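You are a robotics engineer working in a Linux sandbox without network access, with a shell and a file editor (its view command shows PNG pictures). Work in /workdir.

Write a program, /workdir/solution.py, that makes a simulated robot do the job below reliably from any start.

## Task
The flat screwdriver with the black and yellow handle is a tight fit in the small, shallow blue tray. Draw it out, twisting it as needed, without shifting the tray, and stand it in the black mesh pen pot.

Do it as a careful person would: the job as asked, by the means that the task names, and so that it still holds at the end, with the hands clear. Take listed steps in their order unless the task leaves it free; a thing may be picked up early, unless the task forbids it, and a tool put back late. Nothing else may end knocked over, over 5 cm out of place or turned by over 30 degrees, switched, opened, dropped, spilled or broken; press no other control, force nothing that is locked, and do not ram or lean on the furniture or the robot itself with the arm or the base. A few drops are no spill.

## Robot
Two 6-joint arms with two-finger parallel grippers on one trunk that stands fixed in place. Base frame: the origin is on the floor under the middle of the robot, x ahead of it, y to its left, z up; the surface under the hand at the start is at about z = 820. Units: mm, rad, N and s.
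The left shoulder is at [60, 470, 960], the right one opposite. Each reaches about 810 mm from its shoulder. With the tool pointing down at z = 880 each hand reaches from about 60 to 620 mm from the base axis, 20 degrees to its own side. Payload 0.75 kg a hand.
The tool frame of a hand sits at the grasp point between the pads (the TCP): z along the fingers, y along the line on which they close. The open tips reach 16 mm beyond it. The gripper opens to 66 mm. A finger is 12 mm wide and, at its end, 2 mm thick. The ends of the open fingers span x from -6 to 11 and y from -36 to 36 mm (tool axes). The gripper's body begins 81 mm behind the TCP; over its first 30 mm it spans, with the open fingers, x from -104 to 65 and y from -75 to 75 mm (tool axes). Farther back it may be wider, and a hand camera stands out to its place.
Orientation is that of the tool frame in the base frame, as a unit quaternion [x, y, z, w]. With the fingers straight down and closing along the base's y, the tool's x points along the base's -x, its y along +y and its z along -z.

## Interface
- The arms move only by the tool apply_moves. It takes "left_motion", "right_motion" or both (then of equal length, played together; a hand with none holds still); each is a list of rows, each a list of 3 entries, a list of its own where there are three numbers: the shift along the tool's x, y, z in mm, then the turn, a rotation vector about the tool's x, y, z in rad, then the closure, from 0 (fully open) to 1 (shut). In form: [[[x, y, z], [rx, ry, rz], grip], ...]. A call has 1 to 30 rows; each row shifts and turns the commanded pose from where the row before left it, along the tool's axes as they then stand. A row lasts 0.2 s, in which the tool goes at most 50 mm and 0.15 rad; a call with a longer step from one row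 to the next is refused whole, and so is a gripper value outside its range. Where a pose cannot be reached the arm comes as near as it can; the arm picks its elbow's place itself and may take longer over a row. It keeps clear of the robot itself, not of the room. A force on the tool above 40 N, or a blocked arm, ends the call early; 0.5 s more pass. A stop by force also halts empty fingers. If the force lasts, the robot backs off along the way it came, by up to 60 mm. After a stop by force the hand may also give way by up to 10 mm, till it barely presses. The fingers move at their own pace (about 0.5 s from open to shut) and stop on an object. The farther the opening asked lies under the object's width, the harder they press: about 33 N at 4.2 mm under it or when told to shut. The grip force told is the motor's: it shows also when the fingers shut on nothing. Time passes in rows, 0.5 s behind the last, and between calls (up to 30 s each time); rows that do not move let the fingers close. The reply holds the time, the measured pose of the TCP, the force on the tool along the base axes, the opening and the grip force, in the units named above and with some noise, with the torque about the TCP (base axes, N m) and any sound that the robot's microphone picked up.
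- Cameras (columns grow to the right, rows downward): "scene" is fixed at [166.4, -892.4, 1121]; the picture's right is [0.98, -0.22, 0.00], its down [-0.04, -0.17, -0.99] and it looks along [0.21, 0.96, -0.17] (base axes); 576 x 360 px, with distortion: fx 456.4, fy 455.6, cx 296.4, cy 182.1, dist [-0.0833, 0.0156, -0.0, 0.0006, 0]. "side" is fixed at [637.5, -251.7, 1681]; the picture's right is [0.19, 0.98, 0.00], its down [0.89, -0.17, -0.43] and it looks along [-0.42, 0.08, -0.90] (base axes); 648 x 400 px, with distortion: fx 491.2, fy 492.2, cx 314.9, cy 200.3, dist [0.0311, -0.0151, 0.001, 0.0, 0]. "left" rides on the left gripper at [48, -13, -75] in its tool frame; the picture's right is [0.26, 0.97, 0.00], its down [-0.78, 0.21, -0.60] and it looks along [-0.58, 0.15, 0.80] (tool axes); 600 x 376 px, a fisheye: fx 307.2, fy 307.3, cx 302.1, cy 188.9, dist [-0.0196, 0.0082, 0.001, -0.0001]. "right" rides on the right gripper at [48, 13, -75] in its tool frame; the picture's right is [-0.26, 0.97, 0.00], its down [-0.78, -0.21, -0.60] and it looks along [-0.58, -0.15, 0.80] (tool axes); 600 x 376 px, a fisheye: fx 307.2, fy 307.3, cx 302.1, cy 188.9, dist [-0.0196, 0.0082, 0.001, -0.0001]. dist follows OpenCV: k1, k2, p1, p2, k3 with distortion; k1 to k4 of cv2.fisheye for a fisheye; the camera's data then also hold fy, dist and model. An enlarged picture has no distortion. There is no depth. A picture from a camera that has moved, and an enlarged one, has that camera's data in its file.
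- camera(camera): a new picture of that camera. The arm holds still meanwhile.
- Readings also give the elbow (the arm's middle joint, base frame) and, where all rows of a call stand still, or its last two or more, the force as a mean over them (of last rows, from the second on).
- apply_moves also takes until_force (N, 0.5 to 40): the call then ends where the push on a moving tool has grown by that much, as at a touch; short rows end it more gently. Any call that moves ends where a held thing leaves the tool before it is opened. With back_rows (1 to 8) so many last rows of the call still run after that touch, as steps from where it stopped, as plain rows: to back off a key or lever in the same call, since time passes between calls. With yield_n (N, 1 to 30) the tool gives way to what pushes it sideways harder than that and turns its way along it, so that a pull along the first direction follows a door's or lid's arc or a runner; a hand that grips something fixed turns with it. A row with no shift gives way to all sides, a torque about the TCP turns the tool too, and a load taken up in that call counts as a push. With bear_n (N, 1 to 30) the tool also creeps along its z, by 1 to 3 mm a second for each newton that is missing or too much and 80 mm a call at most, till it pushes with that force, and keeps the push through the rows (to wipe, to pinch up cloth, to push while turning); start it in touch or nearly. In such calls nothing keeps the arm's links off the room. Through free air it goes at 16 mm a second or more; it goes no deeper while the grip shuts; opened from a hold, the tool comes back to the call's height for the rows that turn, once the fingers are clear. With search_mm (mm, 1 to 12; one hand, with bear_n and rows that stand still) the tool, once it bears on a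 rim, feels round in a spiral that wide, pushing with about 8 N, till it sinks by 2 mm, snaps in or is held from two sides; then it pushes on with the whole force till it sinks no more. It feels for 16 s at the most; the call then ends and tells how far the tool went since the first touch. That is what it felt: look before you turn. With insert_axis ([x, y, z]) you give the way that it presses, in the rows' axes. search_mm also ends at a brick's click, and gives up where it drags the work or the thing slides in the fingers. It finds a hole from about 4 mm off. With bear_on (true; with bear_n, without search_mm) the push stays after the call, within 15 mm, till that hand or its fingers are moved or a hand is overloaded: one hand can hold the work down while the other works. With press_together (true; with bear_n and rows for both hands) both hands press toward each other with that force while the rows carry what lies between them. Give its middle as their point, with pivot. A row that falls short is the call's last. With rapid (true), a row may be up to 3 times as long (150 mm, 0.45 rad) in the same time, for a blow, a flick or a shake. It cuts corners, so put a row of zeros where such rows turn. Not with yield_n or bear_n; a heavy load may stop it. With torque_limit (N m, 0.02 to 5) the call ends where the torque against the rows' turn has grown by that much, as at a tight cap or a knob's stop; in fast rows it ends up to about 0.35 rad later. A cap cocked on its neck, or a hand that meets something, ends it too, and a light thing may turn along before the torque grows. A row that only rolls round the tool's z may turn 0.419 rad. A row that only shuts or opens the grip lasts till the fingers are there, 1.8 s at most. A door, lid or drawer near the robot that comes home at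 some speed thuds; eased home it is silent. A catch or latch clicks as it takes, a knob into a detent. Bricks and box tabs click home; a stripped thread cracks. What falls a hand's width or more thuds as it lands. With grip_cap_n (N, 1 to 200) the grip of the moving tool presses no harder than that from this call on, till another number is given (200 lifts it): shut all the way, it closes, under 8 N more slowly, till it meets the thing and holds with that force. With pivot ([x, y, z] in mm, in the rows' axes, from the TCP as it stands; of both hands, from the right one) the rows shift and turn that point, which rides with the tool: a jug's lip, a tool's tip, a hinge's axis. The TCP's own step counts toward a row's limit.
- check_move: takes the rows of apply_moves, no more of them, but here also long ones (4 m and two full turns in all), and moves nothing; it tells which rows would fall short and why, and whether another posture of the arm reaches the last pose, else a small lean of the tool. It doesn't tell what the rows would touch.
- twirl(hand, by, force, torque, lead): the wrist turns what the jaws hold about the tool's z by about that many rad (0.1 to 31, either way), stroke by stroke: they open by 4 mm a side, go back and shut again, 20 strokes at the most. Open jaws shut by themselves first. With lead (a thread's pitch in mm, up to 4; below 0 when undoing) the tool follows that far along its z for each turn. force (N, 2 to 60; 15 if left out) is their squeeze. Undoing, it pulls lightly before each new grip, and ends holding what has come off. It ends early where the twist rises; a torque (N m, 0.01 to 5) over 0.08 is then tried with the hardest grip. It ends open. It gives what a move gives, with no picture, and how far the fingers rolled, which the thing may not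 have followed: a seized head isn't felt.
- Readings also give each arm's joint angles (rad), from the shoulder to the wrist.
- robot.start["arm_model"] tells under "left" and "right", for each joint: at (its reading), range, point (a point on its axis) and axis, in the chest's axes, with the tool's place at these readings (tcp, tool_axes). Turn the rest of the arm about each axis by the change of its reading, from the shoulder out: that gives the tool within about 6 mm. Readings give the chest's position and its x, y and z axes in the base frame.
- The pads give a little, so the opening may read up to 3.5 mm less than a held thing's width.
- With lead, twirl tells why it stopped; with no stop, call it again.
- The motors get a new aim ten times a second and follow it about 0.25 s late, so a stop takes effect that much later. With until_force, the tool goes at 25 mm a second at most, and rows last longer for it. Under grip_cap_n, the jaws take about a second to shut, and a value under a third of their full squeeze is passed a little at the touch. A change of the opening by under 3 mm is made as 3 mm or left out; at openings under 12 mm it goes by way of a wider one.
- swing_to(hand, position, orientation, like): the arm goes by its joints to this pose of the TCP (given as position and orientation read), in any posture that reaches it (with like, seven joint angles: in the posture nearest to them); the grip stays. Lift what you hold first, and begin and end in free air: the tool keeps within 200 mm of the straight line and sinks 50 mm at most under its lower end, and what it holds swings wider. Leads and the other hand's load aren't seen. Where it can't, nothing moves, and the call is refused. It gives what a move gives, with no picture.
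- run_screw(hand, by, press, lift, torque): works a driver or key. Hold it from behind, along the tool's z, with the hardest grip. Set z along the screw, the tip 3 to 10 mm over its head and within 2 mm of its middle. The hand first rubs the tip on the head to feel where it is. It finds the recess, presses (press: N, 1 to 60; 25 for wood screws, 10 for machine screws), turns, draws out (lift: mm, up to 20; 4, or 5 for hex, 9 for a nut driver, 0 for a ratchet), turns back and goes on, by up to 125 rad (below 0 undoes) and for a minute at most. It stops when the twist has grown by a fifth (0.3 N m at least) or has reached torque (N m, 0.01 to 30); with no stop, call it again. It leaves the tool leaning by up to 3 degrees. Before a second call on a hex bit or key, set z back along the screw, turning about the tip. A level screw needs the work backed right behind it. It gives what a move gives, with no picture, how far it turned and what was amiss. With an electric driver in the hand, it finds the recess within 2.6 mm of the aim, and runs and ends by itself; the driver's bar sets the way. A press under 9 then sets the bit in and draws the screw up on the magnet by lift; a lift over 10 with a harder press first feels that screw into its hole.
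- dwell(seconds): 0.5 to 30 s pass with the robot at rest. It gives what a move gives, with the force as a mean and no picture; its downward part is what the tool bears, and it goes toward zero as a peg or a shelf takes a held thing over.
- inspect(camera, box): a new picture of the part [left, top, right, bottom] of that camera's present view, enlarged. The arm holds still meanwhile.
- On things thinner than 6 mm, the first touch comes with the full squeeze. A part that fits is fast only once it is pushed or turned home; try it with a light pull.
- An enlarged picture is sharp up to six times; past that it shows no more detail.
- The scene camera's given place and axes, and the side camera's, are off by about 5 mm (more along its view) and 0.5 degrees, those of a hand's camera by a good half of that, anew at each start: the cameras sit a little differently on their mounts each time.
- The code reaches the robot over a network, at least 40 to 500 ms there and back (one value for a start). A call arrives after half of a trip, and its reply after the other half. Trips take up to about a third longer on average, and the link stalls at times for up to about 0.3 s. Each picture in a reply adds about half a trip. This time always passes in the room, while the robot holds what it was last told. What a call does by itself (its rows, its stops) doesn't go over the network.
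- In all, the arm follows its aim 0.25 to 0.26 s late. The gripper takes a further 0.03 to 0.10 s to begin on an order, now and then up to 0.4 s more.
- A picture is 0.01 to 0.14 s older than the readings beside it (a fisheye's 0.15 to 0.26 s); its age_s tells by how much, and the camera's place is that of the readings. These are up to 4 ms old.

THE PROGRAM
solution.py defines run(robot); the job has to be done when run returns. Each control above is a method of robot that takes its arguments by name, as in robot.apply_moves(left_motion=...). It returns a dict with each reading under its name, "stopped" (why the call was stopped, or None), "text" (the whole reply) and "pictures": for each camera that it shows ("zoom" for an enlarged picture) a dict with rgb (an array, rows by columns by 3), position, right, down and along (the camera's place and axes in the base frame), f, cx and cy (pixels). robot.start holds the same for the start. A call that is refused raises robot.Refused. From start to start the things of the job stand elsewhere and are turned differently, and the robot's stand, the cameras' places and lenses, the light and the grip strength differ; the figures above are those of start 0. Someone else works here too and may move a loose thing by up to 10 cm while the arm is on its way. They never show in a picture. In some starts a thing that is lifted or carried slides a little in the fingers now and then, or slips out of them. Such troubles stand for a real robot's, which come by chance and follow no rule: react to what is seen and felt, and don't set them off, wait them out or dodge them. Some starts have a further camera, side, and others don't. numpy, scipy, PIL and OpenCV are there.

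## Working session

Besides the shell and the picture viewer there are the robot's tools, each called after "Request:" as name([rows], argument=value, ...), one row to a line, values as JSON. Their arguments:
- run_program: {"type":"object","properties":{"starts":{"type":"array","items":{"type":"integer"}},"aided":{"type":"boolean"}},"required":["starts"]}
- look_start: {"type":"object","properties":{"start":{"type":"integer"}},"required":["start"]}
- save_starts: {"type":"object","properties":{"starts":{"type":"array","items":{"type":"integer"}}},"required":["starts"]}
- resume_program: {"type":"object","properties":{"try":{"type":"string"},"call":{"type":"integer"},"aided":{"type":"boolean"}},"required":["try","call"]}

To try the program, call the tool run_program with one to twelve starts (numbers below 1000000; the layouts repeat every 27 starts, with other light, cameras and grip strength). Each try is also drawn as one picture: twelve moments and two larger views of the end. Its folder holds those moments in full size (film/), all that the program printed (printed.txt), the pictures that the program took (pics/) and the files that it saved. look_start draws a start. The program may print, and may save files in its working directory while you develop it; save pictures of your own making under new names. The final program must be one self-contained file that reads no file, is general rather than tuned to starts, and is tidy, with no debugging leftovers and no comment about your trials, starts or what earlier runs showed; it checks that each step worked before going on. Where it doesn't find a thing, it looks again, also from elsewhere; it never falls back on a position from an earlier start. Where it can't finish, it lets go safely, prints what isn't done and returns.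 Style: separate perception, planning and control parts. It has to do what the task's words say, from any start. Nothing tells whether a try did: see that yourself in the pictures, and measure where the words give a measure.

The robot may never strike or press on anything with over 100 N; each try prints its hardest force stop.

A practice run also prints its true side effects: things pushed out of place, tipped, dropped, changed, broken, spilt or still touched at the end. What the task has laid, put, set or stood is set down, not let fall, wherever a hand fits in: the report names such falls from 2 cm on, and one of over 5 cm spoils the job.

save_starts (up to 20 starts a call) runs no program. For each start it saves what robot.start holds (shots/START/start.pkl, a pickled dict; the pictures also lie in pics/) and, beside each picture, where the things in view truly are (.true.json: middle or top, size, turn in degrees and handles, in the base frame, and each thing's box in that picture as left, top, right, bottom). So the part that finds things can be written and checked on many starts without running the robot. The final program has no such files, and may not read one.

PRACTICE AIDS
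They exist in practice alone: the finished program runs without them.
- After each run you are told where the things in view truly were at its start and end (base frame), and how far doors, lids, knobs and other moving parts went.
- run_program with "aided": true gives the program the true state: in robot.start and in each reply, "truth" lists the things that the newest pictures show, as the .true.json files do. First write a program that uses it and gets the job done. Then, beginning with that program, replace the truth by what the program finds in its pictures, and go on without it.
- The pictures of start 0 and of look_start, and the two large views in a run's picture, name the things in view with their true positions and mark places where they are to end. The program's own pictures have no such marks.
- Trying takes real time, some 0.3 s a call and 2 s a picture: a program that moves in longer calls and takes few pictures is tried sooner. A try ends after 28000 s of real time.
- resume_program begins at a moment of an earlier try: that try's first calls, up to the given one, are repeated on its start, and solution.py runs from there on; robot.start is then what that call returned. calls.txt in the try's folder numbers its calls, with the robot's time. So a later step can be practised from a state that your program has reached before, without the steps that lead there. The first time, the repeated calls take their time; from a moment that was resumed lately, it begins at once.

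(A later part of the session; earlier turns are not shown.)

```bash
cd /workdir; ls; ls runs; cat runs/010_start0/trace.txt | head -150
```

```text
dev
pics
runs
shots
solution.py
src
start0
003_start10
003_start6
003_start9
004_start10
006_start10
006_start9
007_start12
008_start0
008_start1
008_start12
008_start14
008_start16
008_start17
008_start2
008_start21
008_start5
008_start7
009_start0
009_start12
009_start2
010_start0
010_start12
== survey []
  travel r [ 279.9 -406.9 1159.2] [ 15.9 -21.4  92.4   0.2 109.3   0. ] dq [ 0.  -0.2  0.3  0.2  0.1  0. ]
  travel r [ 233.2 -317.5 1159.8] [ 41.9 -21.   92.   -0.6 109.3   0. ] dq [ 0.6  0.2 -0.1 -0.6  0.1 -0. ]
  look 0 r [ 1.  -0.1 -4.9] [ 47.7  12.8 -74.7]
  travel l [ 166.3  269.3 1160.5] [ 62.1 -22.1  92.7  -0.1 108.9  -0.2] dq [-0.1 -0.8  0.6 -0.1 -0.3 -0.2]
  travel l [ 233.6  318.3 1159.1] [ 40.7 -21.1  92.1   0.6 109.2  -0.9] dq [-0.6  0.2  0.   0.6  0.  -0.9]
  look 1 l [-0.9 -0.6  1.2] [ 48.3 -12.5 -75. ]
  find_driver (array([ 404.1, -252.7,  881.1]), array([37.3, -4.9])) 0.88
  find_driver None 0.0
  find_pot [379.3 -54.7 820. ]
  find_tray [ 456. -216.  820.]
== pick []
  travel l [ 290.4  450.7 1161.6] [  4.3 -21.1  91.6   0.5 109.3  -0.4] dq [-1.4  0.2 -0.5  0.5  0.1 -0.4]
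  travel r [ 352.2 -295.1 1014.4] [ 29.6 -12.3 113.5   2.4  63.7  -7.7] dq [-0.6 -0.   0.   0.3 -0.   0.1]
  look 2 r [ 1.  -0.  -4.8] [ 47.4  12.7 -74.5]
  fit (array([ 396.3, -255.5,  882.5]), array([38.5, -6.6])) 0.89
  glide r [ 344.2 -296.9 1016.1] err [-0.1 -1.5 -0.8] tool [ 1.2 -1.1  0.6] rot [ 0.3  0.4 -0.4] lag [-0.2 -0.6 -9.1]
  look 3 r [ 1.  -0.  -4.8] [ 47.5  12.9 -74.1]
  fit (array([ 396.5, -254.7,  882. ]), array([38.4, -6.1])) 0.89
  glide r [ 369.4 -276.2  950.6] err [-0.7  1.2 -0.4] tool [-0.1  1.4  0.5] rot [-0.3  0.1  0.6] lag [ 2.1 -0.3  5.7]
  look 4 r [ 1.  -0.  -4.8] [ 47.7  13.  -74.3]
  fit (array([ 395.4, -251.7,  881.9]), array([38.6, -6.3])) 0.9
  glide r [ 388.7 -257.   915.5] err [ 0.8 -1.6 -0.2] tool [ 0.4 -1.7  0.2] rot [ 0.4  0.  -0.1] lag [-2.9 -2.6  0.3]
  look 5 r [ 1.  -0.  -4.8] [ 47.4  12.9 -74.4]
  fit (array([ 396.3, -250.4,  881.3]), array([38.7, -6.3])) 0.88
  glide r [ 399.  -248.2  885. ] err [-0.6  1.7  0.6] tool [-0.8  1.7 -0.4] rot [-0.2 -0.3  0.5] lag [-2.1 -1.8  1.4]
  glide r [ 399.  -248.2  885. ] err [ 0.9 -3.4 -0.4] tool [ 1.4 -3.2  0. ] rot [0.2 0.5 0.5] lag [-2.2  0.   1.5]
  glide r [ 399.  -248.2  885. ] err [-1.5  2.3 -1.3] tool [-0.   2.7  1.3] rot [-0.1 -0.2 -0.2] lag [ 0.5 -1.  -7.1]
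  glide r [ 399.  -248.2  885. ] err [-0.2 -1.1 -0.6] tool [ 0.9 -0.7  0.4] rot [-0.2  0.2  0.4] lag [ -4.3  -1.6 -11.9]
  glide r [ 399.  -248.2  885. ] err [0.6 0.  0.5] tool [-0.6 -0.4 -0.4] rot [ 0.2 -0.  -0.3] lag [ -2.6  -3.  -11.6]
  look 6 r [ 1.  -0.  -4.8] [ 47.5  12.9 -74.6]
  fit (array([ 397.1, -248.4,  879.8]), array([39. , -5.1])) 0.84
  look 7 r [ 1.  -0.  -4.8] [ 48.   12.6 -74.5]
  fit (array([ 397.8, -248.7,  880.7]), array([39.2, -5. ])) 0.84
  held s 52.6 [ 2.3 -0.1  6.8] [ 0.1 19. ] open 31.3
== draw_out ['right', '']
  glide r [ 400.2 -246.5  917.6] err [-1.6 -0.7 -4. ] tool [2.6 0.5 3.5] rot [-0.2  0.4 -0.1] lag [ -3.4  -1.9 -13.5]
  look 8 r [ 1.  -0.  -4.8] [ 47.5  12.6 -74.4]
  fit (array([ 397.1, -248.5,  907.1]), array([39.3, -5.4])) 0.85
  held s 51.9 [2.4 0.  7.1] [ 0.1 19.1] open 31.3
  along False 0.73
  look 9 r [ 1.  -0.  -4.8] [ 47.6  12.6 -74.8]
  fit (array([ 397.1, -248.6, 1030.8]), array([39.3, -5.5])) 0.84
  held s 52.1 [ 2.4 -0.   6.9] [-0.1 19.2] open 31.3
== stand ['right', (np.float64(0.34), np.float64(0.01520752739390141))]
  travel r [ 384.8  -54.3 1132.6] [ 71.1  15.3  79.  -66.9  69.9 -94.6] dq [ 0.1 -0.1  0.4  0.1 -0.3 -0.4]
  look 10 r [ 1.  -0.  -4.8] [ 48.6  12.4 -74.3]
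  fit (array([ 392.5,  -53.2, 1136.3]), array([-170.8,  -87.1])) 0.86
  held s 53.5 [ 2.6 -0.3  7.1] [-0.1 20.3] open 31.3
  fit_pot [386.6 -68.  832.5] 0.64
  glide r [ 390.8  -68.2 1100.7] err [ 1.9  0.1 -6. ] tool [-4.7 -0.1  4.1] rot [-0.2 -0.2 -0.3] lag [ -0.5   6.  -16.1]
  glide r [ 390.8  -68.2 1100.7] err [-1.2  0.  -1.7] tool [-2.  -0.  -0.5] rot [-0.3 -0.3  0.6] lag [  1.7   3.9 -21.1]
  look 11 r [ 1.  -0.  -4.8] [ 48.7  12.3 -74.2]
  fit (array([ 397.3,  -67.9, 1104. ]), array([167.5, -86.4])) 0.87
  held s 53.5 [ 2.7 -0.4  7.2] [-0.2 20.2] open 31.3
  fit_pot [384.  -67.8 833.7] 0.65
  glide r [ 401.7  -67.9 1048.1] err [ 1.4 -1.1  4.2] tool [ 4.4  1.2 -0.8] rot [-0.   0.2  0.6] lag [-0.9  1.3  4.3]
  glide r [ 401.7  -67.9 1048.1] err [-1.5  0.4 -0.4] tool [-1.  -0.4 -1.1] rot [ 0.2 -0.2 -0. ] lag [ 0.7 -0.8  4.6]
  look 12 r [ 1.  -0.  -4.8] [ 48.3  12.4 -74.2]
  fit (array([ 407.9,  -66.9, 1049.2]), array([-178.8,  -81.7])) 0.86
  held s 53.3 [ 2.6 -0.2  7. ] [-0.3 20.2] open 31.3
  fit_pot [383.7 -63.3 826.4] 0.68
  glide r [ 412.9  -63.  1003.8] err [ 1.9 -1.4 -0.2] tool [0.8 1.4 1.7] rot [0.  0.2 0. ] lag [-0.3  1.1  3.9]
  look 13 r [ 1.  -0.  -4.8] [ 48.1  12.5 -74.4]
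  fit (array([ 422.4,  -64.1, 1004.4]), array([-178. ,  -78.1])) 0.86
  held s 52.9 [ 2.5 -0.2  6.9] [-0.1 20.2] open 31.3
  fit_pot [382.1 -60.9 823.2] 0.69
  glide r [411.5 -60.7 999. ] err [-1.7  2.4  0. ] tool [-0.9 -2.4 -1.4] rot [ 0.5 -0.3 -0.2] lag [-0.2 -2.4 -2.5]
  glide r [411.5 -60.7 995. ] err [ 1.4 -1.7  0.9] tool [1.5 1.7 0.7] rot [-0.2  0.2  0.1] lag [-1.3  1.1  2.5]
  glide r [411.5 -60.7 991.9] err [-1.7  1.4 -0.2] tool [-1.1 -1.4 -1.3] rot [ 0.   0.1 -0.1] lag [ 0.7 -0.4  1.6]
  glide r [411.5 -60.7 987.7] err [ 1.1 -1.   0.9] tool [1.3 1.  0.4] rot [-0.   0.1  0. ] lag [-1.1  1.9  2.8]
  glide r [411.5 -60.7 984.6] err [0.3 0.4 1.4] tool [ 1.3 -0.4 -0.5] rot [ 0.   0.2 -0.1] lag [ 2.3 -0.1  4.3]
  glide r [411.5 -60.7 982. ] err [0.6 0.5 3.9] tool [ 3.6 -0.5 -1.6] rot [ 0.1  0.3 -0.2] lag [3.1 0.5 8.5]
  glide r [411.5 -60.7 981.9] err [ 1.9 -0.4  3.7] tool [ 4.1  0.4 -0.4] rot [-0.   0.3  0.3] lag [ 6.1  0.8 14.4]
  touch True [ 1.9 -0.4  2.6]
  glide r [ 317.7  -62.5 1035.5] err [-0.9 -1.9 -3.3] tool [-3.2  1.9  1. ] rot [-0.4  0.2 -0.7] lag [  1.3   2.7 -12.4]
== confirm []
  travel r [ 106.7 -247.9 1163.1] [ 78.4 -22.5  92.5  -0.3 108.7   0.8] dq [ 0.8 -1.2  0.4 -0.3 -0.5  0.8]
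  travel r [ 234.5 -318.3 1159.4] [ 40.7 -21.   92.    0.4 109.2  -0.3] dq [-0.6  0.2 -0.1  0.4  0.  -0.3]
  look 14 r [ 1.  -0.  -4.8] [ 47.7  12.7 -74.6]
  travel l [ 227.5  318.6 1160.9] [ 42.8 -22.1  92.6  -0.9 109.3   1.3] dq [ 1.5 -0.8  0.5 -0.9  0.1  1.3]
  look 15 l [-0.9 -0.6  1.2] [ 48.1 -12.8 -75. ]
  in_pot (array([423.7, -91.1, 977.9]), array([150.1, -59.6])) 0.87
```

```bash
cd /workdir; cat src/a_common.py src/b_view.py src/c_driver.py src/d_pot.py
```

```text
"""Takes the black and yellow screwdriver out of the blue tray and stands it, tip down, in the mesh pen pot.

Perception finds the things in the pictures by fitting their shapes, planning chooses hands, poses and
paths from the arms' kinematics, and control moves the arms while it keeps looking through the hand cameras.
Lengths are in mm and angles in rad, in the base frame unless a name says otherwise.
"""
import itertools
from collections import namedtuple
from contextlib import suppress
from functools import cached_property

import cv2
import numpy as np
from scipy import ndimage
from scipy.spatial.transform import Rotation

UP = np.array([0.0, 0.0, 1.0])
TABLE_Z = 820.0
WORK_AREA = ((180.0, 780.0), (-480.0, 520.0))

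# The screwdriver, by stations along its axis from the butt: a yellow cap, a black grip, a yellow collar, the blade.
DRIVER_LENGTH = 214.0
HANDLE_STATIONS = np.array([0.0, 1.0, 3.0, 6.0, 15.0, 40.0, 56.0, 65.0, 73.0, 87.0, 94.0, 99.0, 102.0, 103.5])
HANDLE_RADII = np.array([9.5, 12.5, 14.2, 15.2, 16.3, 16.4, 15.8, 14.1, 12.4, 11.7, 13.0, 12.7, 10.0, 6.5])
CAP_END, COLLAR_START = 12.7, 77.6
CAP_MIDDLE, GRIP_MIDDLE, COLLAR_MIDDLE = 7.0, 50.0, 91.0
HANDLE_RADIUS = 16.0

TRAY_SIZE, TRAY_HEIGHT = (200.0, 160.0), 50.0
POT_RADIUS, POT_HEIGHT, POT_FLOOR = 40.0, 98.0, 4.0
POT_RING_RADIUS, POT_RING_HEIGHTS = 38.2, (4.0, 94.0)

FULL_OPENING = 66.0
# The corners of a finger's outline as its hand camera sees it (tool axes, y from the pad's face).
FINGER_OUTLINE = np.array([[11.4, 12.8, -4.0], [8.3, 0.5, 16.3], [-1.7, 0.3, 15.8], [-14.1, 3.5, -20.0]])


def unit(v):
    v = np.asarray(v, float)
    return v / np.maximum(np.linalg.norm(v, axis=-1, keepdims=True), 1e-9)


def length(v):
    return np.linalg.norm(v, axis=-1)


def level(v):
    return np.asarray(v, float) * [1.0, 1.0, 0.0]


def at_height(point, z):
    return level(point) + z * UP


def heading(v):
    return float(np.arctan2(v[1], v[0]))


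def bearing(angle):
    return np.stack([np.cos(angle), np.sin(angle), np.zeros_like(angle)], -1)


def turn(rotvec):
    return Rotation.from_rotvec(rotvec).as_matrix()


def rotvec_of(matrix):
    return Rotation.from_matrix(matrix).as_rotvec()


def ramp(x, low, high):
    return np.clip((x - low) / (high - low), 0.0, 1.0)


def lattice(*axes):
    return np.stack(np.meshgrid(*axes, indexing="ij"), -1)


class Pose(namedtuple("Pose", "position axes")):
    """A frame: its origin, and its axes as the columns of a matrix."""

    def to_base(self, points):
        return self.position + np.asarray(points, float) @ self.axes.T

    def to_local(self, points):
        return (np.asarray(points, float) - self.position) @ self.axes

    def shifted(self, offset):
        return Pose(self.position + offset, self.axes)


class Driver(namedtuple("Driver", "butt axis")):
    """The screwdriver: the butt of its handle and the direction from there to its tip."""

    def at(self, station):
        return self.butt + np.multiply.outer(station, self.axis)

    @property
    def middle(self):
        return self.at(GRIP_MIDDLE)

    @property
    def tip(self):
        return self.at(DRIVER_LENGTH)

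    def seen_from(self, pose):
        return Driver(pose.to_local(self.butt), self.axis @ pose.axes)

    def carried_by(self, pose):
        return Driver(pose.to_base(self.butt), pose.axes @ self.axis)


# ---------------------------------------------------------------- perception


class View:
    """A picture together with its camera."""

    def __init__(self, picture):
        self.rgb = np.asarray(picture["rgb"], np.float32)
        self.height, self.width = self.rgb.shape[:2]
        u, _, vt = np.linalg.svd(np.stack([picture["right"], picture["down"], picture["along"]], 1))
        self.pose = Pose(np.asarray(picture["position"], float), u @ vt)
        self.focal = np.array([picture["f"], picture.get("fy", picture["f"])], float)
        self.centre = np.array([picture["cx"], picture["cy"]], float)
        self.dist = np.asarray(picture.get("dist", np.zeros(5)), float)
        self.fisheye = picture.get("model") == "fisheye"

    @cached_property
    def colour(self):
        """The picture without its colour cast, judged from its grey parts."""
        patches = cv2.blur(self.rgb, (5, 5))[::4, ::4].reshape(-1, 3)
        top, low = patches.max(1), patches.min(1)
        grey = patches[(top > 35) & (top < 240) & (top - low < 0.2 * top)]
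        cast = np.median(grey / grey.mean(1, keepdims=True), 0) if len(grey) >= 100 else np.ones(3)
        return cv2.GaussianBlur(self.rgb / cast.astype(np.float32), (0, 0), 0.6)

    @cached_property
    def shade(self):
        """Log brightness, in which a contrast counts the same in any light."""
        return np.log(self.rgb.mean(2) + 12.0)

    @cached_property
    def yellow(self):
        red, green, blue = cv2.split(self.colour)
        saturation = (np.minimum(red, green) - blue) / (np.maximum(red, green) + 25.0)
        hue = (green - blue) / np.maximum(red - blue, 1.0)
        return ramp(saturation, 0.10, 0.24) * ramp(hue, 0.54, 0.64) * ramp(hue, 1.3, 1.1)

    @cached_property
    def blue(self):
        red, green, blue = cv2.split(self.colour)
        return ramp((blue - np.maximum(red, green)) / (blue + 15.0), 0.15, 0.25)

    @cached_property
    def vivid(self):
        smooth = cv2.GaussianBlur(self.colour, (0, 0), 1.5)
        return ramp((smooth.max(2) - smooth.min(2)) / (smooth.max(2) + 25.0), 0.15, 0.3)

    def project(self, points):
        x, y, z = np.moveaxis(self.pose.to_local(points), -1, 0)
        k = self.dist
        if self.fisheye:
            radius = np.hypot(x, y) + 1e-9
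            angle = np.minimum(np.arctan2(radius, z), 1.5)
            scale = angle * np.polyval([k[3], k[2], k[1], k[0], 1.0], angle**2) / radius
            u, v = x * scale, y * scale
        else:
            x, y = np.clip([x, y] / np.maximum(z, 1e-3), -1.2, 1.2)
            r2 = x * x + y * y
            scale = np.polyval([k[4], k[1], k[0], 1.0], r2)
            u = x * scale + 2 * k[2] * x * y + k[3] * (r2 + 2 * x * x)
            v = y * scale + 2 * k[3] * x * y + k[2] * (r2 + 2 * y * y)
        return np.stack([u, v], -1) * self.focal + self.centre

    def rays(self, pixels):
        """Unit directions of the given pixels."""
        flat = ((np.asarray(pixels, float) - self.centre) / self.focal).reshape(-1, 1, 2)
        if self.fisheye:
            flat = cv2.fisheye.undistortPoints(flat, np.eye(3), self.dist[:4])
        else:
            flat = cv2.undistortPoints(flat, np.eye(3), self.dist)
        local = np.concatenate([flat.reshape(-1, 2), np.ones((len(flat), 1))], 1)
        return unit(local @ self.pose.axes.T)

    def on_level(self, pixels, z):
        """Where the given pixels meet the level plane at height z."""
        rays = self.rays(pixels)
        return self.pose.position + rays * ((z - self.pose.position[2]) / np.minimum(rays[:, 2:], -1e-3))

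    def contains(self, pixels, margin=1):
        return np.all((pixels >= margin) & (pixels <= [self.width - 1 - margin, self.height - 1 - margin]), -1)

    def pixels_per_mm(self, point):
        return float(self.focal[0] / length(point - self.pose.position))


def sample(image, pixels, order=1):
    return ndimage.map_coordinates(image, [pixels[..., 1], pixels[..., 0]], order=order, mode="nearest")


def blurred(image, sigma):
    return cv2.GaussianBlur(image, (0, 0), max(sigma, 0.3))


def normals_of(tangents):
    return unit(tangents[..., ::-1] * [-1.0, 1.0])


CAMERA_OFFSETS = lattice(*[np.arange(-9.0, 9.1, 1.0)] * 3).reshape(-1, 3)


def finger_evidence(view, tool, opening):
    """For each of CAMERA_OFFSETS, how well the fingers' outline fits if the camera sits that far off its given place."""
    corners = FINGER_OUTLINE + [0.0, opening / 2, 0.0]
    shares = np.linspace(0.15, 0.85, 8)[:, None]
    points = np.concatenate([a + shares * (b - a) for a, b in zip(corners, corners[1:])])
    tangents = np.repeat(unit(np.diff(corners, axis=0)), len(shares), 0)
    mirror = np.array([1.0, -1.0, 1.0])
    points, tangents = np.concatenate([points, points * mirror]), np.concatenate([tangents, -tangents * mirror])
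    outward = 1.5 * normals_of(view.project(tool.to_base(points + tangents)) - view.project(tool.to_base(points)))
    pixels = view.project(tool.to_base(points - CAMERA_OFFSETS[:, None]))
    light = blurred(view.rgb.mean(2), 1.0) ** 0.6
    return np.tanh((sample(light, pixels + outward) - sample(light, pixels - outward)) / 8.0).mean(1)


def camera_offset(evidence):
    """The hand camera's true place relative to its given one (tool axes); zero where the fingers do not show."""
    weights = np.exp((evidence - evidence.max()) / 0.02 - (length(CAMERA_OFFSETS) / 4.0) ** 2 / 2)
    return weights @ CAMERA_OFFSETS / weights.sum() if evidence.max() > 0.15 else np.zeros(3)


def render_yellow(origin, rays, driver, girth, blur):
    """How yellow each ray would look if the handle, its radii scaled by girth, lay as given."""
    offset = origin - driver.butt
    along = rays @ driver.axis
    across = np.maximum(1.0 - along**2, 0.01)
    start = offset @ driver.axis
    nearest = -(rays @ offset - start * along) / across
    miss2 = np.maximum(offset @ offset - start**2 - nearest**2 * across, 0.0)
    depth = np.outer(np.sqrt(1.0 / across), np.linspace(-19.0, 19.0, 21))
    station = (start + nearest * along)[:, None] + depth * along[:, None]
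    radial = np.sqrt(miss2[:, None] + depth**2 * across[:, None])
    outside = np.maximum(radial - girth * np.interp(station, HANDLE_STATIONS, HANDLE_RADII),
                         np.maximum(-station, station - HANDLE_STATIONS[-1]))
    rows = np.arange(len(rays))
    entered = outside < 0
    hit = entered.any(1)
    first = np.where(hit, entered.argmax(1), outside.argmin(1))
    before = np.maximum(first - 1, 0)
    back = np.where(hit, -outside[rows, first] / np.maximum(outside[rows, before] - outside[rows, first], 1e-6), 0.0)
    met = station[rows, first] + np.clip(back, 0, 1) * (station[rows, before] - station[rows, first])
    band = ramp(np.maximum(CAP_END - met, met - COLLAR_START), -1.5 * blur, 1.5 * blur)
    return band * ramp(outside.min(1), blur, -blur)


def handle_pixels(view, driver, margin):
    """An even spread of pixels over the two yellow ends and what lies round them."""
    square = lattice(*[np.linspace(-1.0, 1.0, 36)] * 2).reshape(-1, 2)
    disc = 1.1 * (HANDLE_RADIUS + 4.0 + margin) * square[length(square) <= 1.0]
    ends = driver.at(np.array([CAP_MIDDLE, COLLAR_MIDDLE]))
    pixels = np.concatenate([view.project(end) + disc * view.pixels_per_mm(end) for end in ends])
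    return pixels[view.contains(pixels)]


def fit_driver(view, guess, range_sigma=30.0, slant_sigma=0.2):
    """Fits the handle's yellow ends to the picture. Gives the screwdriver and how well it fits, from 0 to 1.

    The sigmas tell how far the guess is trusted in what one picture shows least: the distance from the
    camera, and the slant toward it."""
    sight = unit(guess.middle - view.pose.position)
    side = unit(np.cross(guess.axis, sight))
    shifts, slants = np.array([side, np.cross(sight, side), sight]), np.array([side, np.cross(side, guess.axis)])
    sigma = np.array([30.0, 30.0, range_sigma, 0.3, slant_sigma, 0.02])

    def decode(x):
        axis = unit(guess.axis + x[3:5] @ slants)
        return Driver(guess.middle + x[:3] @ shifts - GRIP_MIDDLE * axis, axis), 1.0 + x[5]

    x = np.zeros(6)
    scale = view.pixels_per_mm(guess.middle)
    for blur, margin in ((5.0, 14.0), (2.5, 7.0), (max(1.0, 1.2 / scale), 3.0)):
        pixels = handle_pixels(view, decode(x)[0], margin)
        if len(pixels) < 600:
            return guess, 0.0
        seen, rays = sample(blurred(view.yellow, 0.45 * blur * scale), pixels), view.rays(pixels)

        def misfit(x):
            return np.concatenate([render_yellow(view.pose.position, rays, *decode(x), blur) - seen, x / sigma])

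        steps = np.array([1.0, 1.0, 1.0, 0.01, 0.01, 0.02]) * blur * 0.3
        for _ in range(8):
            error = misfit(x)
            slopes = np.stack([(misfit(x + d) - error) / h for d, h in zip(np.diag(steps), steps)], 1)
            change = np.linalg.lstsq(slopes, -error, rcond=None)[0]
            x = x + change / max(1.0, np.abs(change / steps).max() / 8.0)
            if np.abs(change / steps).max() < 0.4:
                break
    driver, girth = decode(x)
    drawn = render_yellow(view.pose.position, rays, driver, girth, blur)
    at_cap = length(pixels - view.project(driver.at(CAP_MIDDLE))) < length(pixels - view.project(driver.at(COLLAR_MIDDLE)))
    overlaps = [np.minimum(drawn, seen)[end].sum() / max(np.maximum(drawn, seen)[end].sum(), 1.0)
                for end in (at_cap, ~at_cap)]
    return driver, float(np.sqrt(np.prod(overlaps)) * black_grip(view, driver))


def black_grip(view, driver):
    """Near 1 where the stretch between the yellow ends is colourless and darker than they are."""
    grip = view.project(driver.at(np.linspace(38.0, 58.0, 7)))
    ends = view.project(driver.at(np.array([CAP_MIDDLE, COLLAR_MIDDLE])))
    red = blurred(view.colour[..., 0], 1.0)
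    darker = ramp(np.median(sample(red, grip)) / (sample(red, ends).max() + 1.0), 1.1, 0.8)
    return darker * ramp(np.median(sample(view.vivid, grip)), 1.0, 0.6)


def yellow_blobs(view, most=10):
    """The middles and areas (pixels) of the yellow patches, largest first."""
    mask = cv2.morphologyEx((view.yellow > 0.5).astype(np.uint8), cv2.MORPH_CLOSE, np.ones((3, 3), np.uint8))
    _, _, stats, middles = cv2.connectedComponentsWithStats(mask)
    blobs = []
    for middle, area in zip(middles[1:], stats[1:, cv2.CC_STAT_AREA]):
        spots = np.concatenate([view.on_level(middle, TABLE_Z + rise) for rise in (HANDLE_RADIUS, 65.0)])
        if area >= 10 and any(in_work_area(spot) and 60 < area / view.pixels_per_mm(spot) ** 2 < 2000 for spot in spots):
            blobs.append((middle, area))
    return [middle for middle, _ in sorted(blobs, key=lambda blob: -blob[1])[:most]]


def in_work_area(point):
    return all(low <= value <= high for value, (low, high) in zip(point, WORK_AREA))


def find_driver(view):
    """Searches the whole picture for the screwdriver, lying on the table or in the tray. Gives it and its fit."""
    spacing = COLLAR_MIDDLE - CAP_MIDDLE
    guesses = []
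    for pair in itertools.permutations(yellow_blobs(view), 2):
        on_blue = blue_around(view, np.mean(pair, 0), 0.6 * length(pair[0] - pair[1]))
        cap, collar = view.on_level(pair, TABLE_Z + (TRAY_HEIGHT + 10.0 if on_blue else HANDLE_RADIUS))
        axis = unit(collar - cap)
        guess = Driver((cap + collar) / 2 - (CAP_MIDDLE + spacing / 2) * axis, axis)
        mismatch = abs(np.log(length(collar - cap) / spacing))
        if mismatch < 0.5 and black_grip(view, guess) > 0.3:
            guesses.append((mismatch, guess))
    guesses.sort(key=lambda entry: entry[0])
    fits = [fit_driver(view, guess, 6.0, 0.05) for _, guess in guesses[:8]]
    return max(fits, key=lambda fit: fit[1], default=(None, 0.0))


def blue_around(view, pixel, radius):
    circle = pixel + radius * bearing(np.linspace(0.0, 2 * np.pi, 24, endpoint=False))[:, :2]
    return sample(view.blue, circle).mean() > 0.25


def circle(radius, height, count):
    return radius * bearing(np.linspace(0.0, 2 * np.pi, count, endpoint=False)) + height * UP


def edge_directions(view, sigma):
    """The direction of the nearest edge or line at each pixel, as cosine and sine of twice its normal's angle."""
    smooth = blurred(view.shade, 0.5 * sigma)
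    dy, dx = np.gradient(smooth * sigma)
    energy = blurred(dx * dx + dy * dy, sigma) + 0.03**2
    grey = 1.0 - 0.7 * view.vivid
    return blurred(dx * dx - dy * dy, sigma) / energy * grey, blurred(2 * dx * dy, sigma) / energy * grey


def ring_support(view, directions, feet, height):
    """How well the picture's edges follow a ring of the pot, for each place of its foot."""
    pixels = view.project(feet[..., None, :] + circle(POT_RING_RADIUS, height, 24))
    nx, ny = np.moveaxis(normals_of(np.roll(pixels, -1, -2) - np.roll(pixels, 1, -2)), -1, 0)
    agreement = sample(directions[0], pixels, 0) * (nx * nx - ny * ny) + sample(directions[1], pixels, 0) * 2 * nx * ny
    return (np.maximum(agreement, -0.3) * view.contains(pixels)).mean(-1)


def speckle(view, scale):
    """The density of small dark colourless specks, such as the pot's mesh shows."""
    size = 2 * int(max(2.0, 5.0 * scale)) + 1
    kernel = cv2.getStructuringElement(cv2.MORPH_ELLIPSE, (size, size))
    depth = cv2.morphologyEx(blurred(view.shade, 0.7), cv2.MORPH_BLACKHAT, kernel)
    return blurred(ramp(depth, 0.08, 0.25) * (1.0 - view.vivid), 4.0 * scale)


def pot_evidence(view, feet):
    """How much the picture looks like the pot standing at each point of a lattice on the table."""
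    scale = view.pixels_per_mm(feet.reshape(-1, 3).mean(0) + POT_HEIGHT / 2 * UP)
    directions = edge_directions(view, max(1.0, 1.6 * scale))
    bottom, top = (ring_support(view, directions, feet, height) for height in POT_RING_HEIGHTS)
    rings = np.sqrt(np.maximum(top, 0.0) * np.maximum(ndimage.maximum_filter(bottom, 3), 0.0))
    wall = view.project(feet[..., None, :] + np.concatenate([circle(POT_RING_RADIUS, z, 8) for z in (30.0, 68.0)]))
    mesh = (sample(speckle(view, scale), wall, 0) * view.contains(wall)).mean(-1)
    stripes = np.hypot(*(sample(blurred(part, 3.0 * scale), wall, 0).mean(-1) for part in directions))
    return rings * (0.4 + 0.6 * ramp(mesh, 0.05, 0.3)) * ramp(stripes, 0.9, 0.5)


def table_lattice(x_range, y_range, step=4.0):
    return lattice(np.arange(*x_range, step), np.arange(*y_range, step), [TABLE_Z])[:, :, 0]


def find_pot(views):
    """The foot of the pot as several pictures agree on it, or None."""
    feet = table_lattice(*WORK_AREA)
    surplus = [np.maximum(pot_evidence(view, feet) - 0.3, 0.0) for view in views]
    votes = sum(ndimage.maximum_filter(part, 15) for part in surplus)
    if votes.max() < 0.3:
        return None
    agreed = ndimage.maximum_filter(votes > 0.9 * votes.max(), 15) & (length(feet - feet.reshape(-1, 3)[votes.argmax()]) < 70)
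    peaks = [(part * agreed).ravel() for part in surplus]
    return np.average([feet.reshape(-1, 3)[peak.argmax()] for peak in peaks], 0, [peak.max() for peak in peaks])


def fit_pot(view, guess, reach):
    """Finds the pot from above within reach of a guess of its foot. Gives the foot and the evidence for it."""
    feet = table_lattice((guess[0] - reach, guess[0] + reach), (guess[1] - reach, guess[1] + reach), 3.0)
    feet = at_height(feet, guess[2])
    evidence = pot_evidence(view, feet)
    foot = feet.reshape(-1, 3)[evidence.argmax()]
    sight = unit(foot + POT_HEIGHT * UP - view.pose.position)
    moves = np.array([[1.0, 0.0, 0.0], [0.0, 1.0, 0.0], 2.5 * sight])
    shade = blurred(view.shade, 0.7 * view.pixels_per_mm(foot + POT_HEIGHT * UP))
    rims = np.array([circle(POT_RING_RADIUS + offset, POT_RING_HEIGHTS[1], 48) for offset in (-4.5, 0.0, 4.5)])
    for step, count in ((1.3, 8), (0.4, 3)):
        trials = foot + step * lattice(*[np.arange(-count, count + 1)] * 3).reshape(-1, 3) @ moves
        pixels = view.project(trials[:, None, None] + rims)
        inner, ring, outer = np.moveaxis(sample(shade, pixels), 1, 0)
        contrast = np.tanh(2.0 * (outer - ring)) + 0.7 * np.tanh(2.0 * (inner - ring))
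        darkness = (contrast * view.contains(pixels[:, 2])).mean(1) - 0.05 * ((trials[:, 2] - guess[2]) / 15.0) ** 2
        foot = trials[darkness.argmax()]
    return foot, float(evidence.max())
```

```bash
cd /workdir; cat src/e_table.py src/f_plan.py
```

```text
def from_above(view, points, layer):
    """A layer's values at the points, and their weights: the more steeply a point is seen, the more it counts."""
    pixels = view.project(points)
    return sample(layer, pixels), view.contains(pixels) * ramp(unit(view.pose.position - points)[..., 2], 0.1, 0.8) ** 2


def find_tray(views):
    """The middle of the blue tray on the table, or None."""
    spots = table_lattice(*WORK_AREA, 8.0)
    blue, weight = np.moveaxis([from_above(view, spots + 0.8 * TRAY_HEIGHT * UP, view.blue) for view in views], 1, 0)
    patches, count = ndimage.label(ndimage.binary_closing((blue * weight).sum(0) > 0.35 * weight.sum(0) + 0.01, iterations=3))
    tray = max((spots[patches == k + 1] for k in range(count)), key=len, default=[])
    return np.percentile(tray, [8, 92], axis=0).mean(0) if len(tray) > 150 else None


def find_table_edge(views, tray):
    """The x at which the table begins, on this side of the tray: a long straight step from a dark gap up to its top."""
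    spots = table_lattice((140.0, max(tray[0] - TRAY_SIZE[0] / 2, 200.0)), (-260.0, 320.0))
    profile = 0.0
    for view in views:
        shade, weight = from_above(view, spots, blurred(view.shade, 0.8))
        step = ramp(np.roll(shade, -2, 0) - np.roll(shade, 2, 0), 0.08, 0.25) * (weight > 0)
        profile = profile + ndimage.maximum_filter1d(step[2:-2], 3, axis=0).mean(1) ** 2
    profile = ndimage.gaussian_filter1d(profile, 1.5)
    return spots[2:-2, 0, 0][(profile * np.linspace(1.0, 1.4, len(profile))).argmax()]


def tray_came_along(before, after):
    """Whether the tray keeps its place in a hand camera's pictures although the hand has risen between them."""
    first, second = before.blue > 0.5, after.blue > 0.5
    return first.mean() > 0.03 and (first & second).sum() > 0.88 * (first | second).sum()


def clutter_map(views):
    """A function that tells, from 0 to 1, how unlike bare table top the given points look from above."""
    layers = []
    for view in views:
        outlines = ramp(np.hypot(*np.gradient(blurred(view.shade, 1.2))), 0.04, 0.1)
        layers.append(np.maximum(view.vivid, blurred(outlines, 2.0)))

    def clutter(points):
        values, weights = np.moveaxis([from_above(view, points, layer) for view, layer in zip(views, layers)], 1, 0)
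        return (values * weights).sum(0) / (weights.sum(0) + 1e-6)

    return clutter


def find_driver_in_pot(view, pot):
    """Looks for the screwdriver standing in the pot, leaning to any side. Gives it and its fit."""
    guesses = []
    for side, lean in itertools.product(bearing(np.linspace(0.0, 2 * np.pi, 24, endpoint=False)), (0.25, 0.42, 0.6)):
        axis = -np.cos(lean) * UP - np.sin(lean) * side
        at_rim = pot + POT_HEIGHT * UP + (POT_RADIUS - 7.0) * side
        guesses.append(Driver(at_rim - (DRIVER_LENGTH - (POT_HEIGHT - POT_FLOOR) / np.cos(lean)) * axis, axis))
    yellow = blurred(view.yellow, 10.0 * view.pixels_per_mm(pot))
    ends = view.project([guess.at(np.array([CAP_MIDDLE, COLLAR_MIDDLE])) for guess in guesses])
    promise = np.sqrt(sample(yellow, ends) * view.contains(ends)).sum(1)
    fits = [fit_driver(view, guesses[k], 10.0, 0.1) for k in np.argsort(-promise)[:3]]
    return max([fit for fit in fits if stands_in(fit[0], pot)], key=lambda fit: fit[1], default=(None, 0.0))


def stands_in(driver, pot):
    if driver.axis[2] > -0.7:
        return False
    at_rim = driver.at((pot[2] + POT_HEIGHT - driver.butt[2]) / driver.axis[2])
    return length(level(at_rim - pot)) < POT_RADIUS + 25.0 and abs(driver.tip[2] - pot[2]) < 35.0


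# ---------------------------------------------------------------- planning

JOINT_LOW = np.array([-3.054, -1.815, 0.035, -3.054, -1.83, -3.054])
JOINT_HIGH = np.array([3.054, 1.22, 3.106, 3.054, 2.199, 3.054])
UPPER_ARM, FOREARM, HAND = np.array([59.55, 0.0, 300.0]), 300.0, 199.8
EASY_REACH, COMFORTABLE = 560.0, 0.1

GRASP_STATION, GRASP_RISE = 53.0, 4.0
GRASP_ANGLES = (0.35, 0.5, 0.2, 0.6, 0.0)
APPROACH = ((130.0, 70.0), (65.0, 38.0), (30.0, 12.0), (0.0, 0.0))
LIFT = 150.0

LEAN, TIP_OFFSET = 0.21, 3.0
TIP_HEIGHTS = (POT_HEIGHT + 55.0, POT_HEIGHT + 22.0, POT_HEIGHT - 30.0, 25.0)
WITHDRAWAL = 110.0

READY_RADIUS, READY_RISE = 230.0, 200.0
LOOKOUTS, PARKED = (0.72, 0.3, 1.1), 0.1
SAFE_Z = TABLE_Z + 140.0
HAND_CORNERS = lattice([-110.0, 65.0], [-75.0, 75.0], [-105.0]).reshape(-1, 3)


def about_y(angle):
    c, s = np.cos(angle), np.sin(angle)
    return np.array([[c, 0.0, s], [0.0, 1.0, 0.0], [-s, 0.0, c]])


def about_z(angle):
    c, s = np.cos(angle), np.sin(angle)
    return np.array([[c, -s, 0.0], [s, c, 0.0], [0.0, 0.0, 1.0]])


class Kinematics:
    """One arm's geometry. Its six joints are: swing, shoulder, elbow, forearm roll, wrist bend, tool roll."""

    def __init__(self, side, chest):
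        self.inward = 1.0 if side == "right" else -1.0
        self.shoulder = np.asarray(chest, float) + [60.0, -470.0 * self.inward, 0.0]

    def pose(self, joints):
        swing, shoulder, elbow, roll, bend, spin = joints
        upper = about_z(self.inward * swing) @ about_y(shoulder)
        fore = upper @ about_y(elbow)
        axes = fore @ about_z(self.inward * roll) @ about_y(bend) @ about_z(self.inward * spin)
        return Pose(self.shoulder + upper @ UPPER_ARM + FOREARM * fore[:, 2] + HAND * axes[:, 2], axes)

    def postures(self, pose):
        """The sets of joint angles, within their limits, that reach the pose."""
        wrist = pose.position - HAND * pose.axes[:, 2] - self.shoulder
        upper, crank = length(UPPER_ARM), np.arctan2(UPPER_ARM[0], UPPER_ARM[2])
        cosine = (wrist @ wrist - upper**2 - FOREARM**2) / (2 * upper * FOREARM)
        if abs(cosine) > 1.0:
            return []
        fold, swing = np.arccos(cosine), heading(wrist)
        shoulder = (np.arctan2(np.hypot(wrist[0], wrist[1]), wrist[2]) - crank
                    - np.arctan2(FOREARM * np.sin(fold), upper + FOREARM * cosine))
        rest = (about_z(swing) @ about_y(shoulder + fold + crank)).T @ pose.axes
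        found = [np.array([self.inward * swing, shoulder, fold + crank,
                           self.inward * np.arctan2(flip * rest[1, 2], flip * rest[0, 2]),
                           flip * np.arccos(np.clip(rest[2, 2], -1.0, 1.0)),
                           self.inward * np.arctan2(flip * rest[2, 1], -flip * rest[2, 0])]) for flip in (1.0, -1.0)]
        return [joints for joints in found if np.all((joints > JOINT_LOW) & (joints < JOINT_HIGH))]

    def track(self, poses, joints):
        """The postures that pass through the poses from the given one on, or None if there is no smooth way."""
        path = []
        for pose in poses:
            nearest = min(self.postures(pose), key=lambda other: np.abs(other - joints).max(), default=None)
            if nearest is None or np.abs(nearest - joints).max() > 1.2:
                return None
            path.append(joints := nearest)
        return path

    def best_track(self, poses):
        """The comfort of the best way through the poses (below zero if there is none), and its first posture."""
        paths = [self.track(poses, first) for first in self.postures(poses[0])]
        rated = [(min(map(comfort, path)), path[0]) for path in paths if path]
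        return max(rated, key=lambda entry: min(entry[0], COMFORTABLE) + 0.01 * np.sign(entry[1][4]), default=(-1.0, None))

    def raised(self, pose, rise):
        """The pose that much higher, and drawn toward the shoulder where that would stretch the arm."""
        wrist = pose.position - HAND * pose.axes[:, 2] - self.shoulder
        span = np.sqrt(max(max(length(wrist), EASY_REACH) ** 2 - (wrist[2] + rise) ** 2, 0.0))
        return pose.shifted(rise * UP - max(length(level(wrist)) - span, 0.0) * unit(level(wrist)))

    def ready(self, swing):
        """A drawn-in posture, high over the table, in which the hand camera overlooks it."""
        direction = self.inward * swing
        position = self.shoulder + READY_RADIUS * bearing(direction) + READY_RISE * UP
        return self.postures(Pose(position, about_z(direction) @ about_y(np.pi)))[0]


def comfort(joints):
    """How far (rad) a posture keeps from the joint limits, a stretched or folded elbow and a straight wrist."""
    return min((joints - JOINT_LOW).min(), (JOINT_HIGH - joints).min(),
               (joints[2] - 0.7) / 2, 2.7 - joints[2], abs(joints[4]) - 0.2)


def straight_path(start, end, step, turn_step=0.08):
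    swing = rotvec_of(end.axes @ start.axes.T)
    count = int(max(1.0, np.ceil(length(end.position - start.position) / step), np.ceil(length(swing) / turn_step)))
    return [Pose(start.position + share * (end.position - start.position), turn(share * swing) @ start.axes)
            for share in np.linspace(0.0, 1.0, count + 1)[1:]]


def transit_path(kinematics, start, end, held):
    """Postures from start to end, joint by joint, raised where the hand or what it holds would dip."""
    outline = np.vstack([HAND_CORNERS, [0.0, 0.0, 16.0]] + ([held.butt, held.tip] if held else []))
    path = [start + share * (end - start) for share in np.linspace(0.0, 1.0, int(np.abs(end - start).max() / 0.08) + 2)]
    lowest = [kinematics.pose(joints).to_base(outline)[:, 2].min() for joints in path]
    floors = np.minimum(np.linspace(lowest[0], lowest[-1], len(path)), SAFE_Z)
    for k, (joints, dip) in enumerate(zip(path, floors - lowest)):
        raised = kinematics.track([kinematics.pose(joints).shifted(dip * UP)], joints) if dip > 1.0 else None
        if raised and np.abs(raised[0] - joints).max() < 0.4:
            path[k] = raised[0]
    return path[1:]


def nominal_hold(angle):
    """The screwdriver in the tool frame: between the pads, its tip pointing away from the hand camera."""
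    axis = np.array([-np.cos(angle), 0.0, np.sin(angle)])
    return Driver(GRASP_RISE * np.array([np.sin(angle), 0.0, np.cos(angle)]) - GRASP_STATION * axis, axis)


def carrying_pose(held, driver, across):
    """The tool pose that puts the held screwdriver as given, with the pads closing along across."""
    def frame(axis, side):
        normal = unit(np.cross(axis, side))
        return np.stack([axis, np.cross(normal, axis), normal], 1)

    axes = frame(driver.axis, across) @ frame(held.axis, np.array([0.0, 1.0, 0.0])).T
    return Pose(driver.butt - axes @ held.butt, axes)


def approach_poses(held, driver):
    """The tool poses that lead down to a lying screwdriver, the last of them round its handle."""
    pose = carrying_pose(held, driver, np.cross(UP, driver.axis))
    return [pose.shifted(rise * UP - back * unit(level(driver.axis))) for rise, back in APPROACH]


def standing_pose(held, pot, facing, tip_height):
    """The tool pose with the tip over the pot's middle. The deeper the tip, the more the handle leans away
    from the hand, so that the blade is close to the far rim and comes to rest on it when it is let go."""
    ahead = bearing(facing)
    lean_to_see = np.clip(0.4 - np.arcsin(held.axis[2]), 0.0, LEAN)
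    lean = max(LEAN * ramp(tip_height, TIP_HEIGHTS[0], TIP_HEIGHTS[-1]), lean_to_see)
    axis = -np.cos(lean) * UP - np.sin(lean) * ahead
    tip = pot + TIP_OFFSET * ahead + tip_height * UP
    return carrying_pose(held, Driver(tip - DRIVER_LENGTH * axis, axis), np.cross(ahead, UP))


def withdrawn(pose):
    return pose.shifted(-WITHDRAWAL * pose.axes[:, 2])


Plan = namedtuple("Plan", "comfort posture choice")
Table = namedtuple("Table", "edge tray pot clutter")


def plan_grasp(kinematics, driver, angle):
    poses = approach_poses(nominal_hold(angle), driver)
    return Plan(*kinematics.best_track(poses + [kinematics.raised(poses[-1], LIFT)]), angle)


def rate_standing(kinematics, held, pot, facing):
    poses = [standing_pose(held, pot, facing, height) for height in TIP_HEIGHTS + (0.0,)]
    return Plan(*kinematics.best_track(poses + [withdrawn(poses[-1])]), facing)


def plan_standing(kinematics, held, pot, shunned=()):
    """Chooses the way the hand faces at the pot: from the robot's side of it, with the wrist well bent."""
    radial = heading(pot - kinematics.shoulder)
    facings = radial - kinematics.inward * np.arange(-0.3, 1.25, 0.1)
    plans = [rate_standing(kinematics, held, pot, facing) for facing in facings
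             if all(abs(facing - other) > 0.25 for other in shunned)]
    return max(plans, key=lambda plan: min(plan.comfort, 0.3) - 0.03 * abs(plan.choice), default=Plan(-1.0, None, None))


def plan_pick(arms, driver, pot):
    """Chooses the hand and the grasp, if possible one that can also stand the screwdriver in the pot."""
    options = []
    for rank, angle in enumerate(GRASP_ANGLES):
        for arm in arms:
            plan = plan_grasp(arm.kinematics, driver, angle)
            if plan.comfort > -0.1:
                onward = sees_tip(nominal_hold(angle)) and (
                    plan_standing(arm.kinematics, nominal_hold(angle), pot).comfort > COMFORTABLE)
                merit = 10.0 * min(plan.comfort, COMFORTABLE) + 1.2 * onward - 0.2 * rank + 0.1 * plan.comfort
                options.append((merit, arm, plan))
    return max(options, key=lambda option: option[0])[1:] if options else (None, None)


def sees_tip(held):
    """Whether the hand camera shows the tip, and the pot under it, with the screwdriver held so."""
    return 0.17 < held.axis[2] < 0.72 and 25.0 < -held.butt @ held.axis < 72.0


def plan_rest(giver, held, taker, table):
    """Chooses where to lay the screwdriver down: on bare table, in easy reach of both hands."""
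    fingers = lattice(np.linspace(-10.0, 105.0, 6), np.linspace(-50.0, 50.0, 5)).reshape(-1, 2)
    blade = lattice(np.linspace(125.0, 225.0, 6), [-12.0, 12.0]).reshape(-1, 2)
    body = lattice(np.linspace(-110.0, 70.0, 6), [-80.0, 0.0, 80.0]).reshape(-1, 2)
    options = []
    for x, y, yaw in lattice(table.edge + np.arange(45.0, 170.0, 20.0), np.arange(-200.0, 201.0, 20.0),
                             np.arange(-0.6, 0.61, 0.2)).reshape(-1, 3):
        driver = Driver(np.array([x, y, TABLE_Z + HANDLE_RADIUS]), bearing(yaw))
        low, high = (driver.at(part[:, 0]) + np.outer(part[:, 1], np.cross(UP, driver.axis))
                     for part in (np.vstack([fingers, blade]), body))
        room = min(length(level(np.vstack([low, high]) - table.pot)).min() - POT_RADIUS,
                   length(np.maximum(np.abs(low - table.tray)[:, :2] - np.array(TRAY_SIZE) / 2, 0.0)).min(),
                   x - table.edge - 20.0)
        if room > 15.0:
            pose = approach_poses(held, driver)[-1]
            giving, posture = giver.best_track([giver.raised(pose, LIFT), pose])
            ease = min(giving, plan_grasp(taker, driver, GRASP_ANGLES[0]).comfort, 0.18) if posture is not None else -1.0
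            if ease > -0.1:
                mess = table.clutter(low)
                options.append((ease + min(room, 50.0) / 250.0 - mess.mean() - 0.2 * mess.max(), Plan(ease, posture, driver)))
    return max(options, key=lambda option: option[0])[1] if options else None
```

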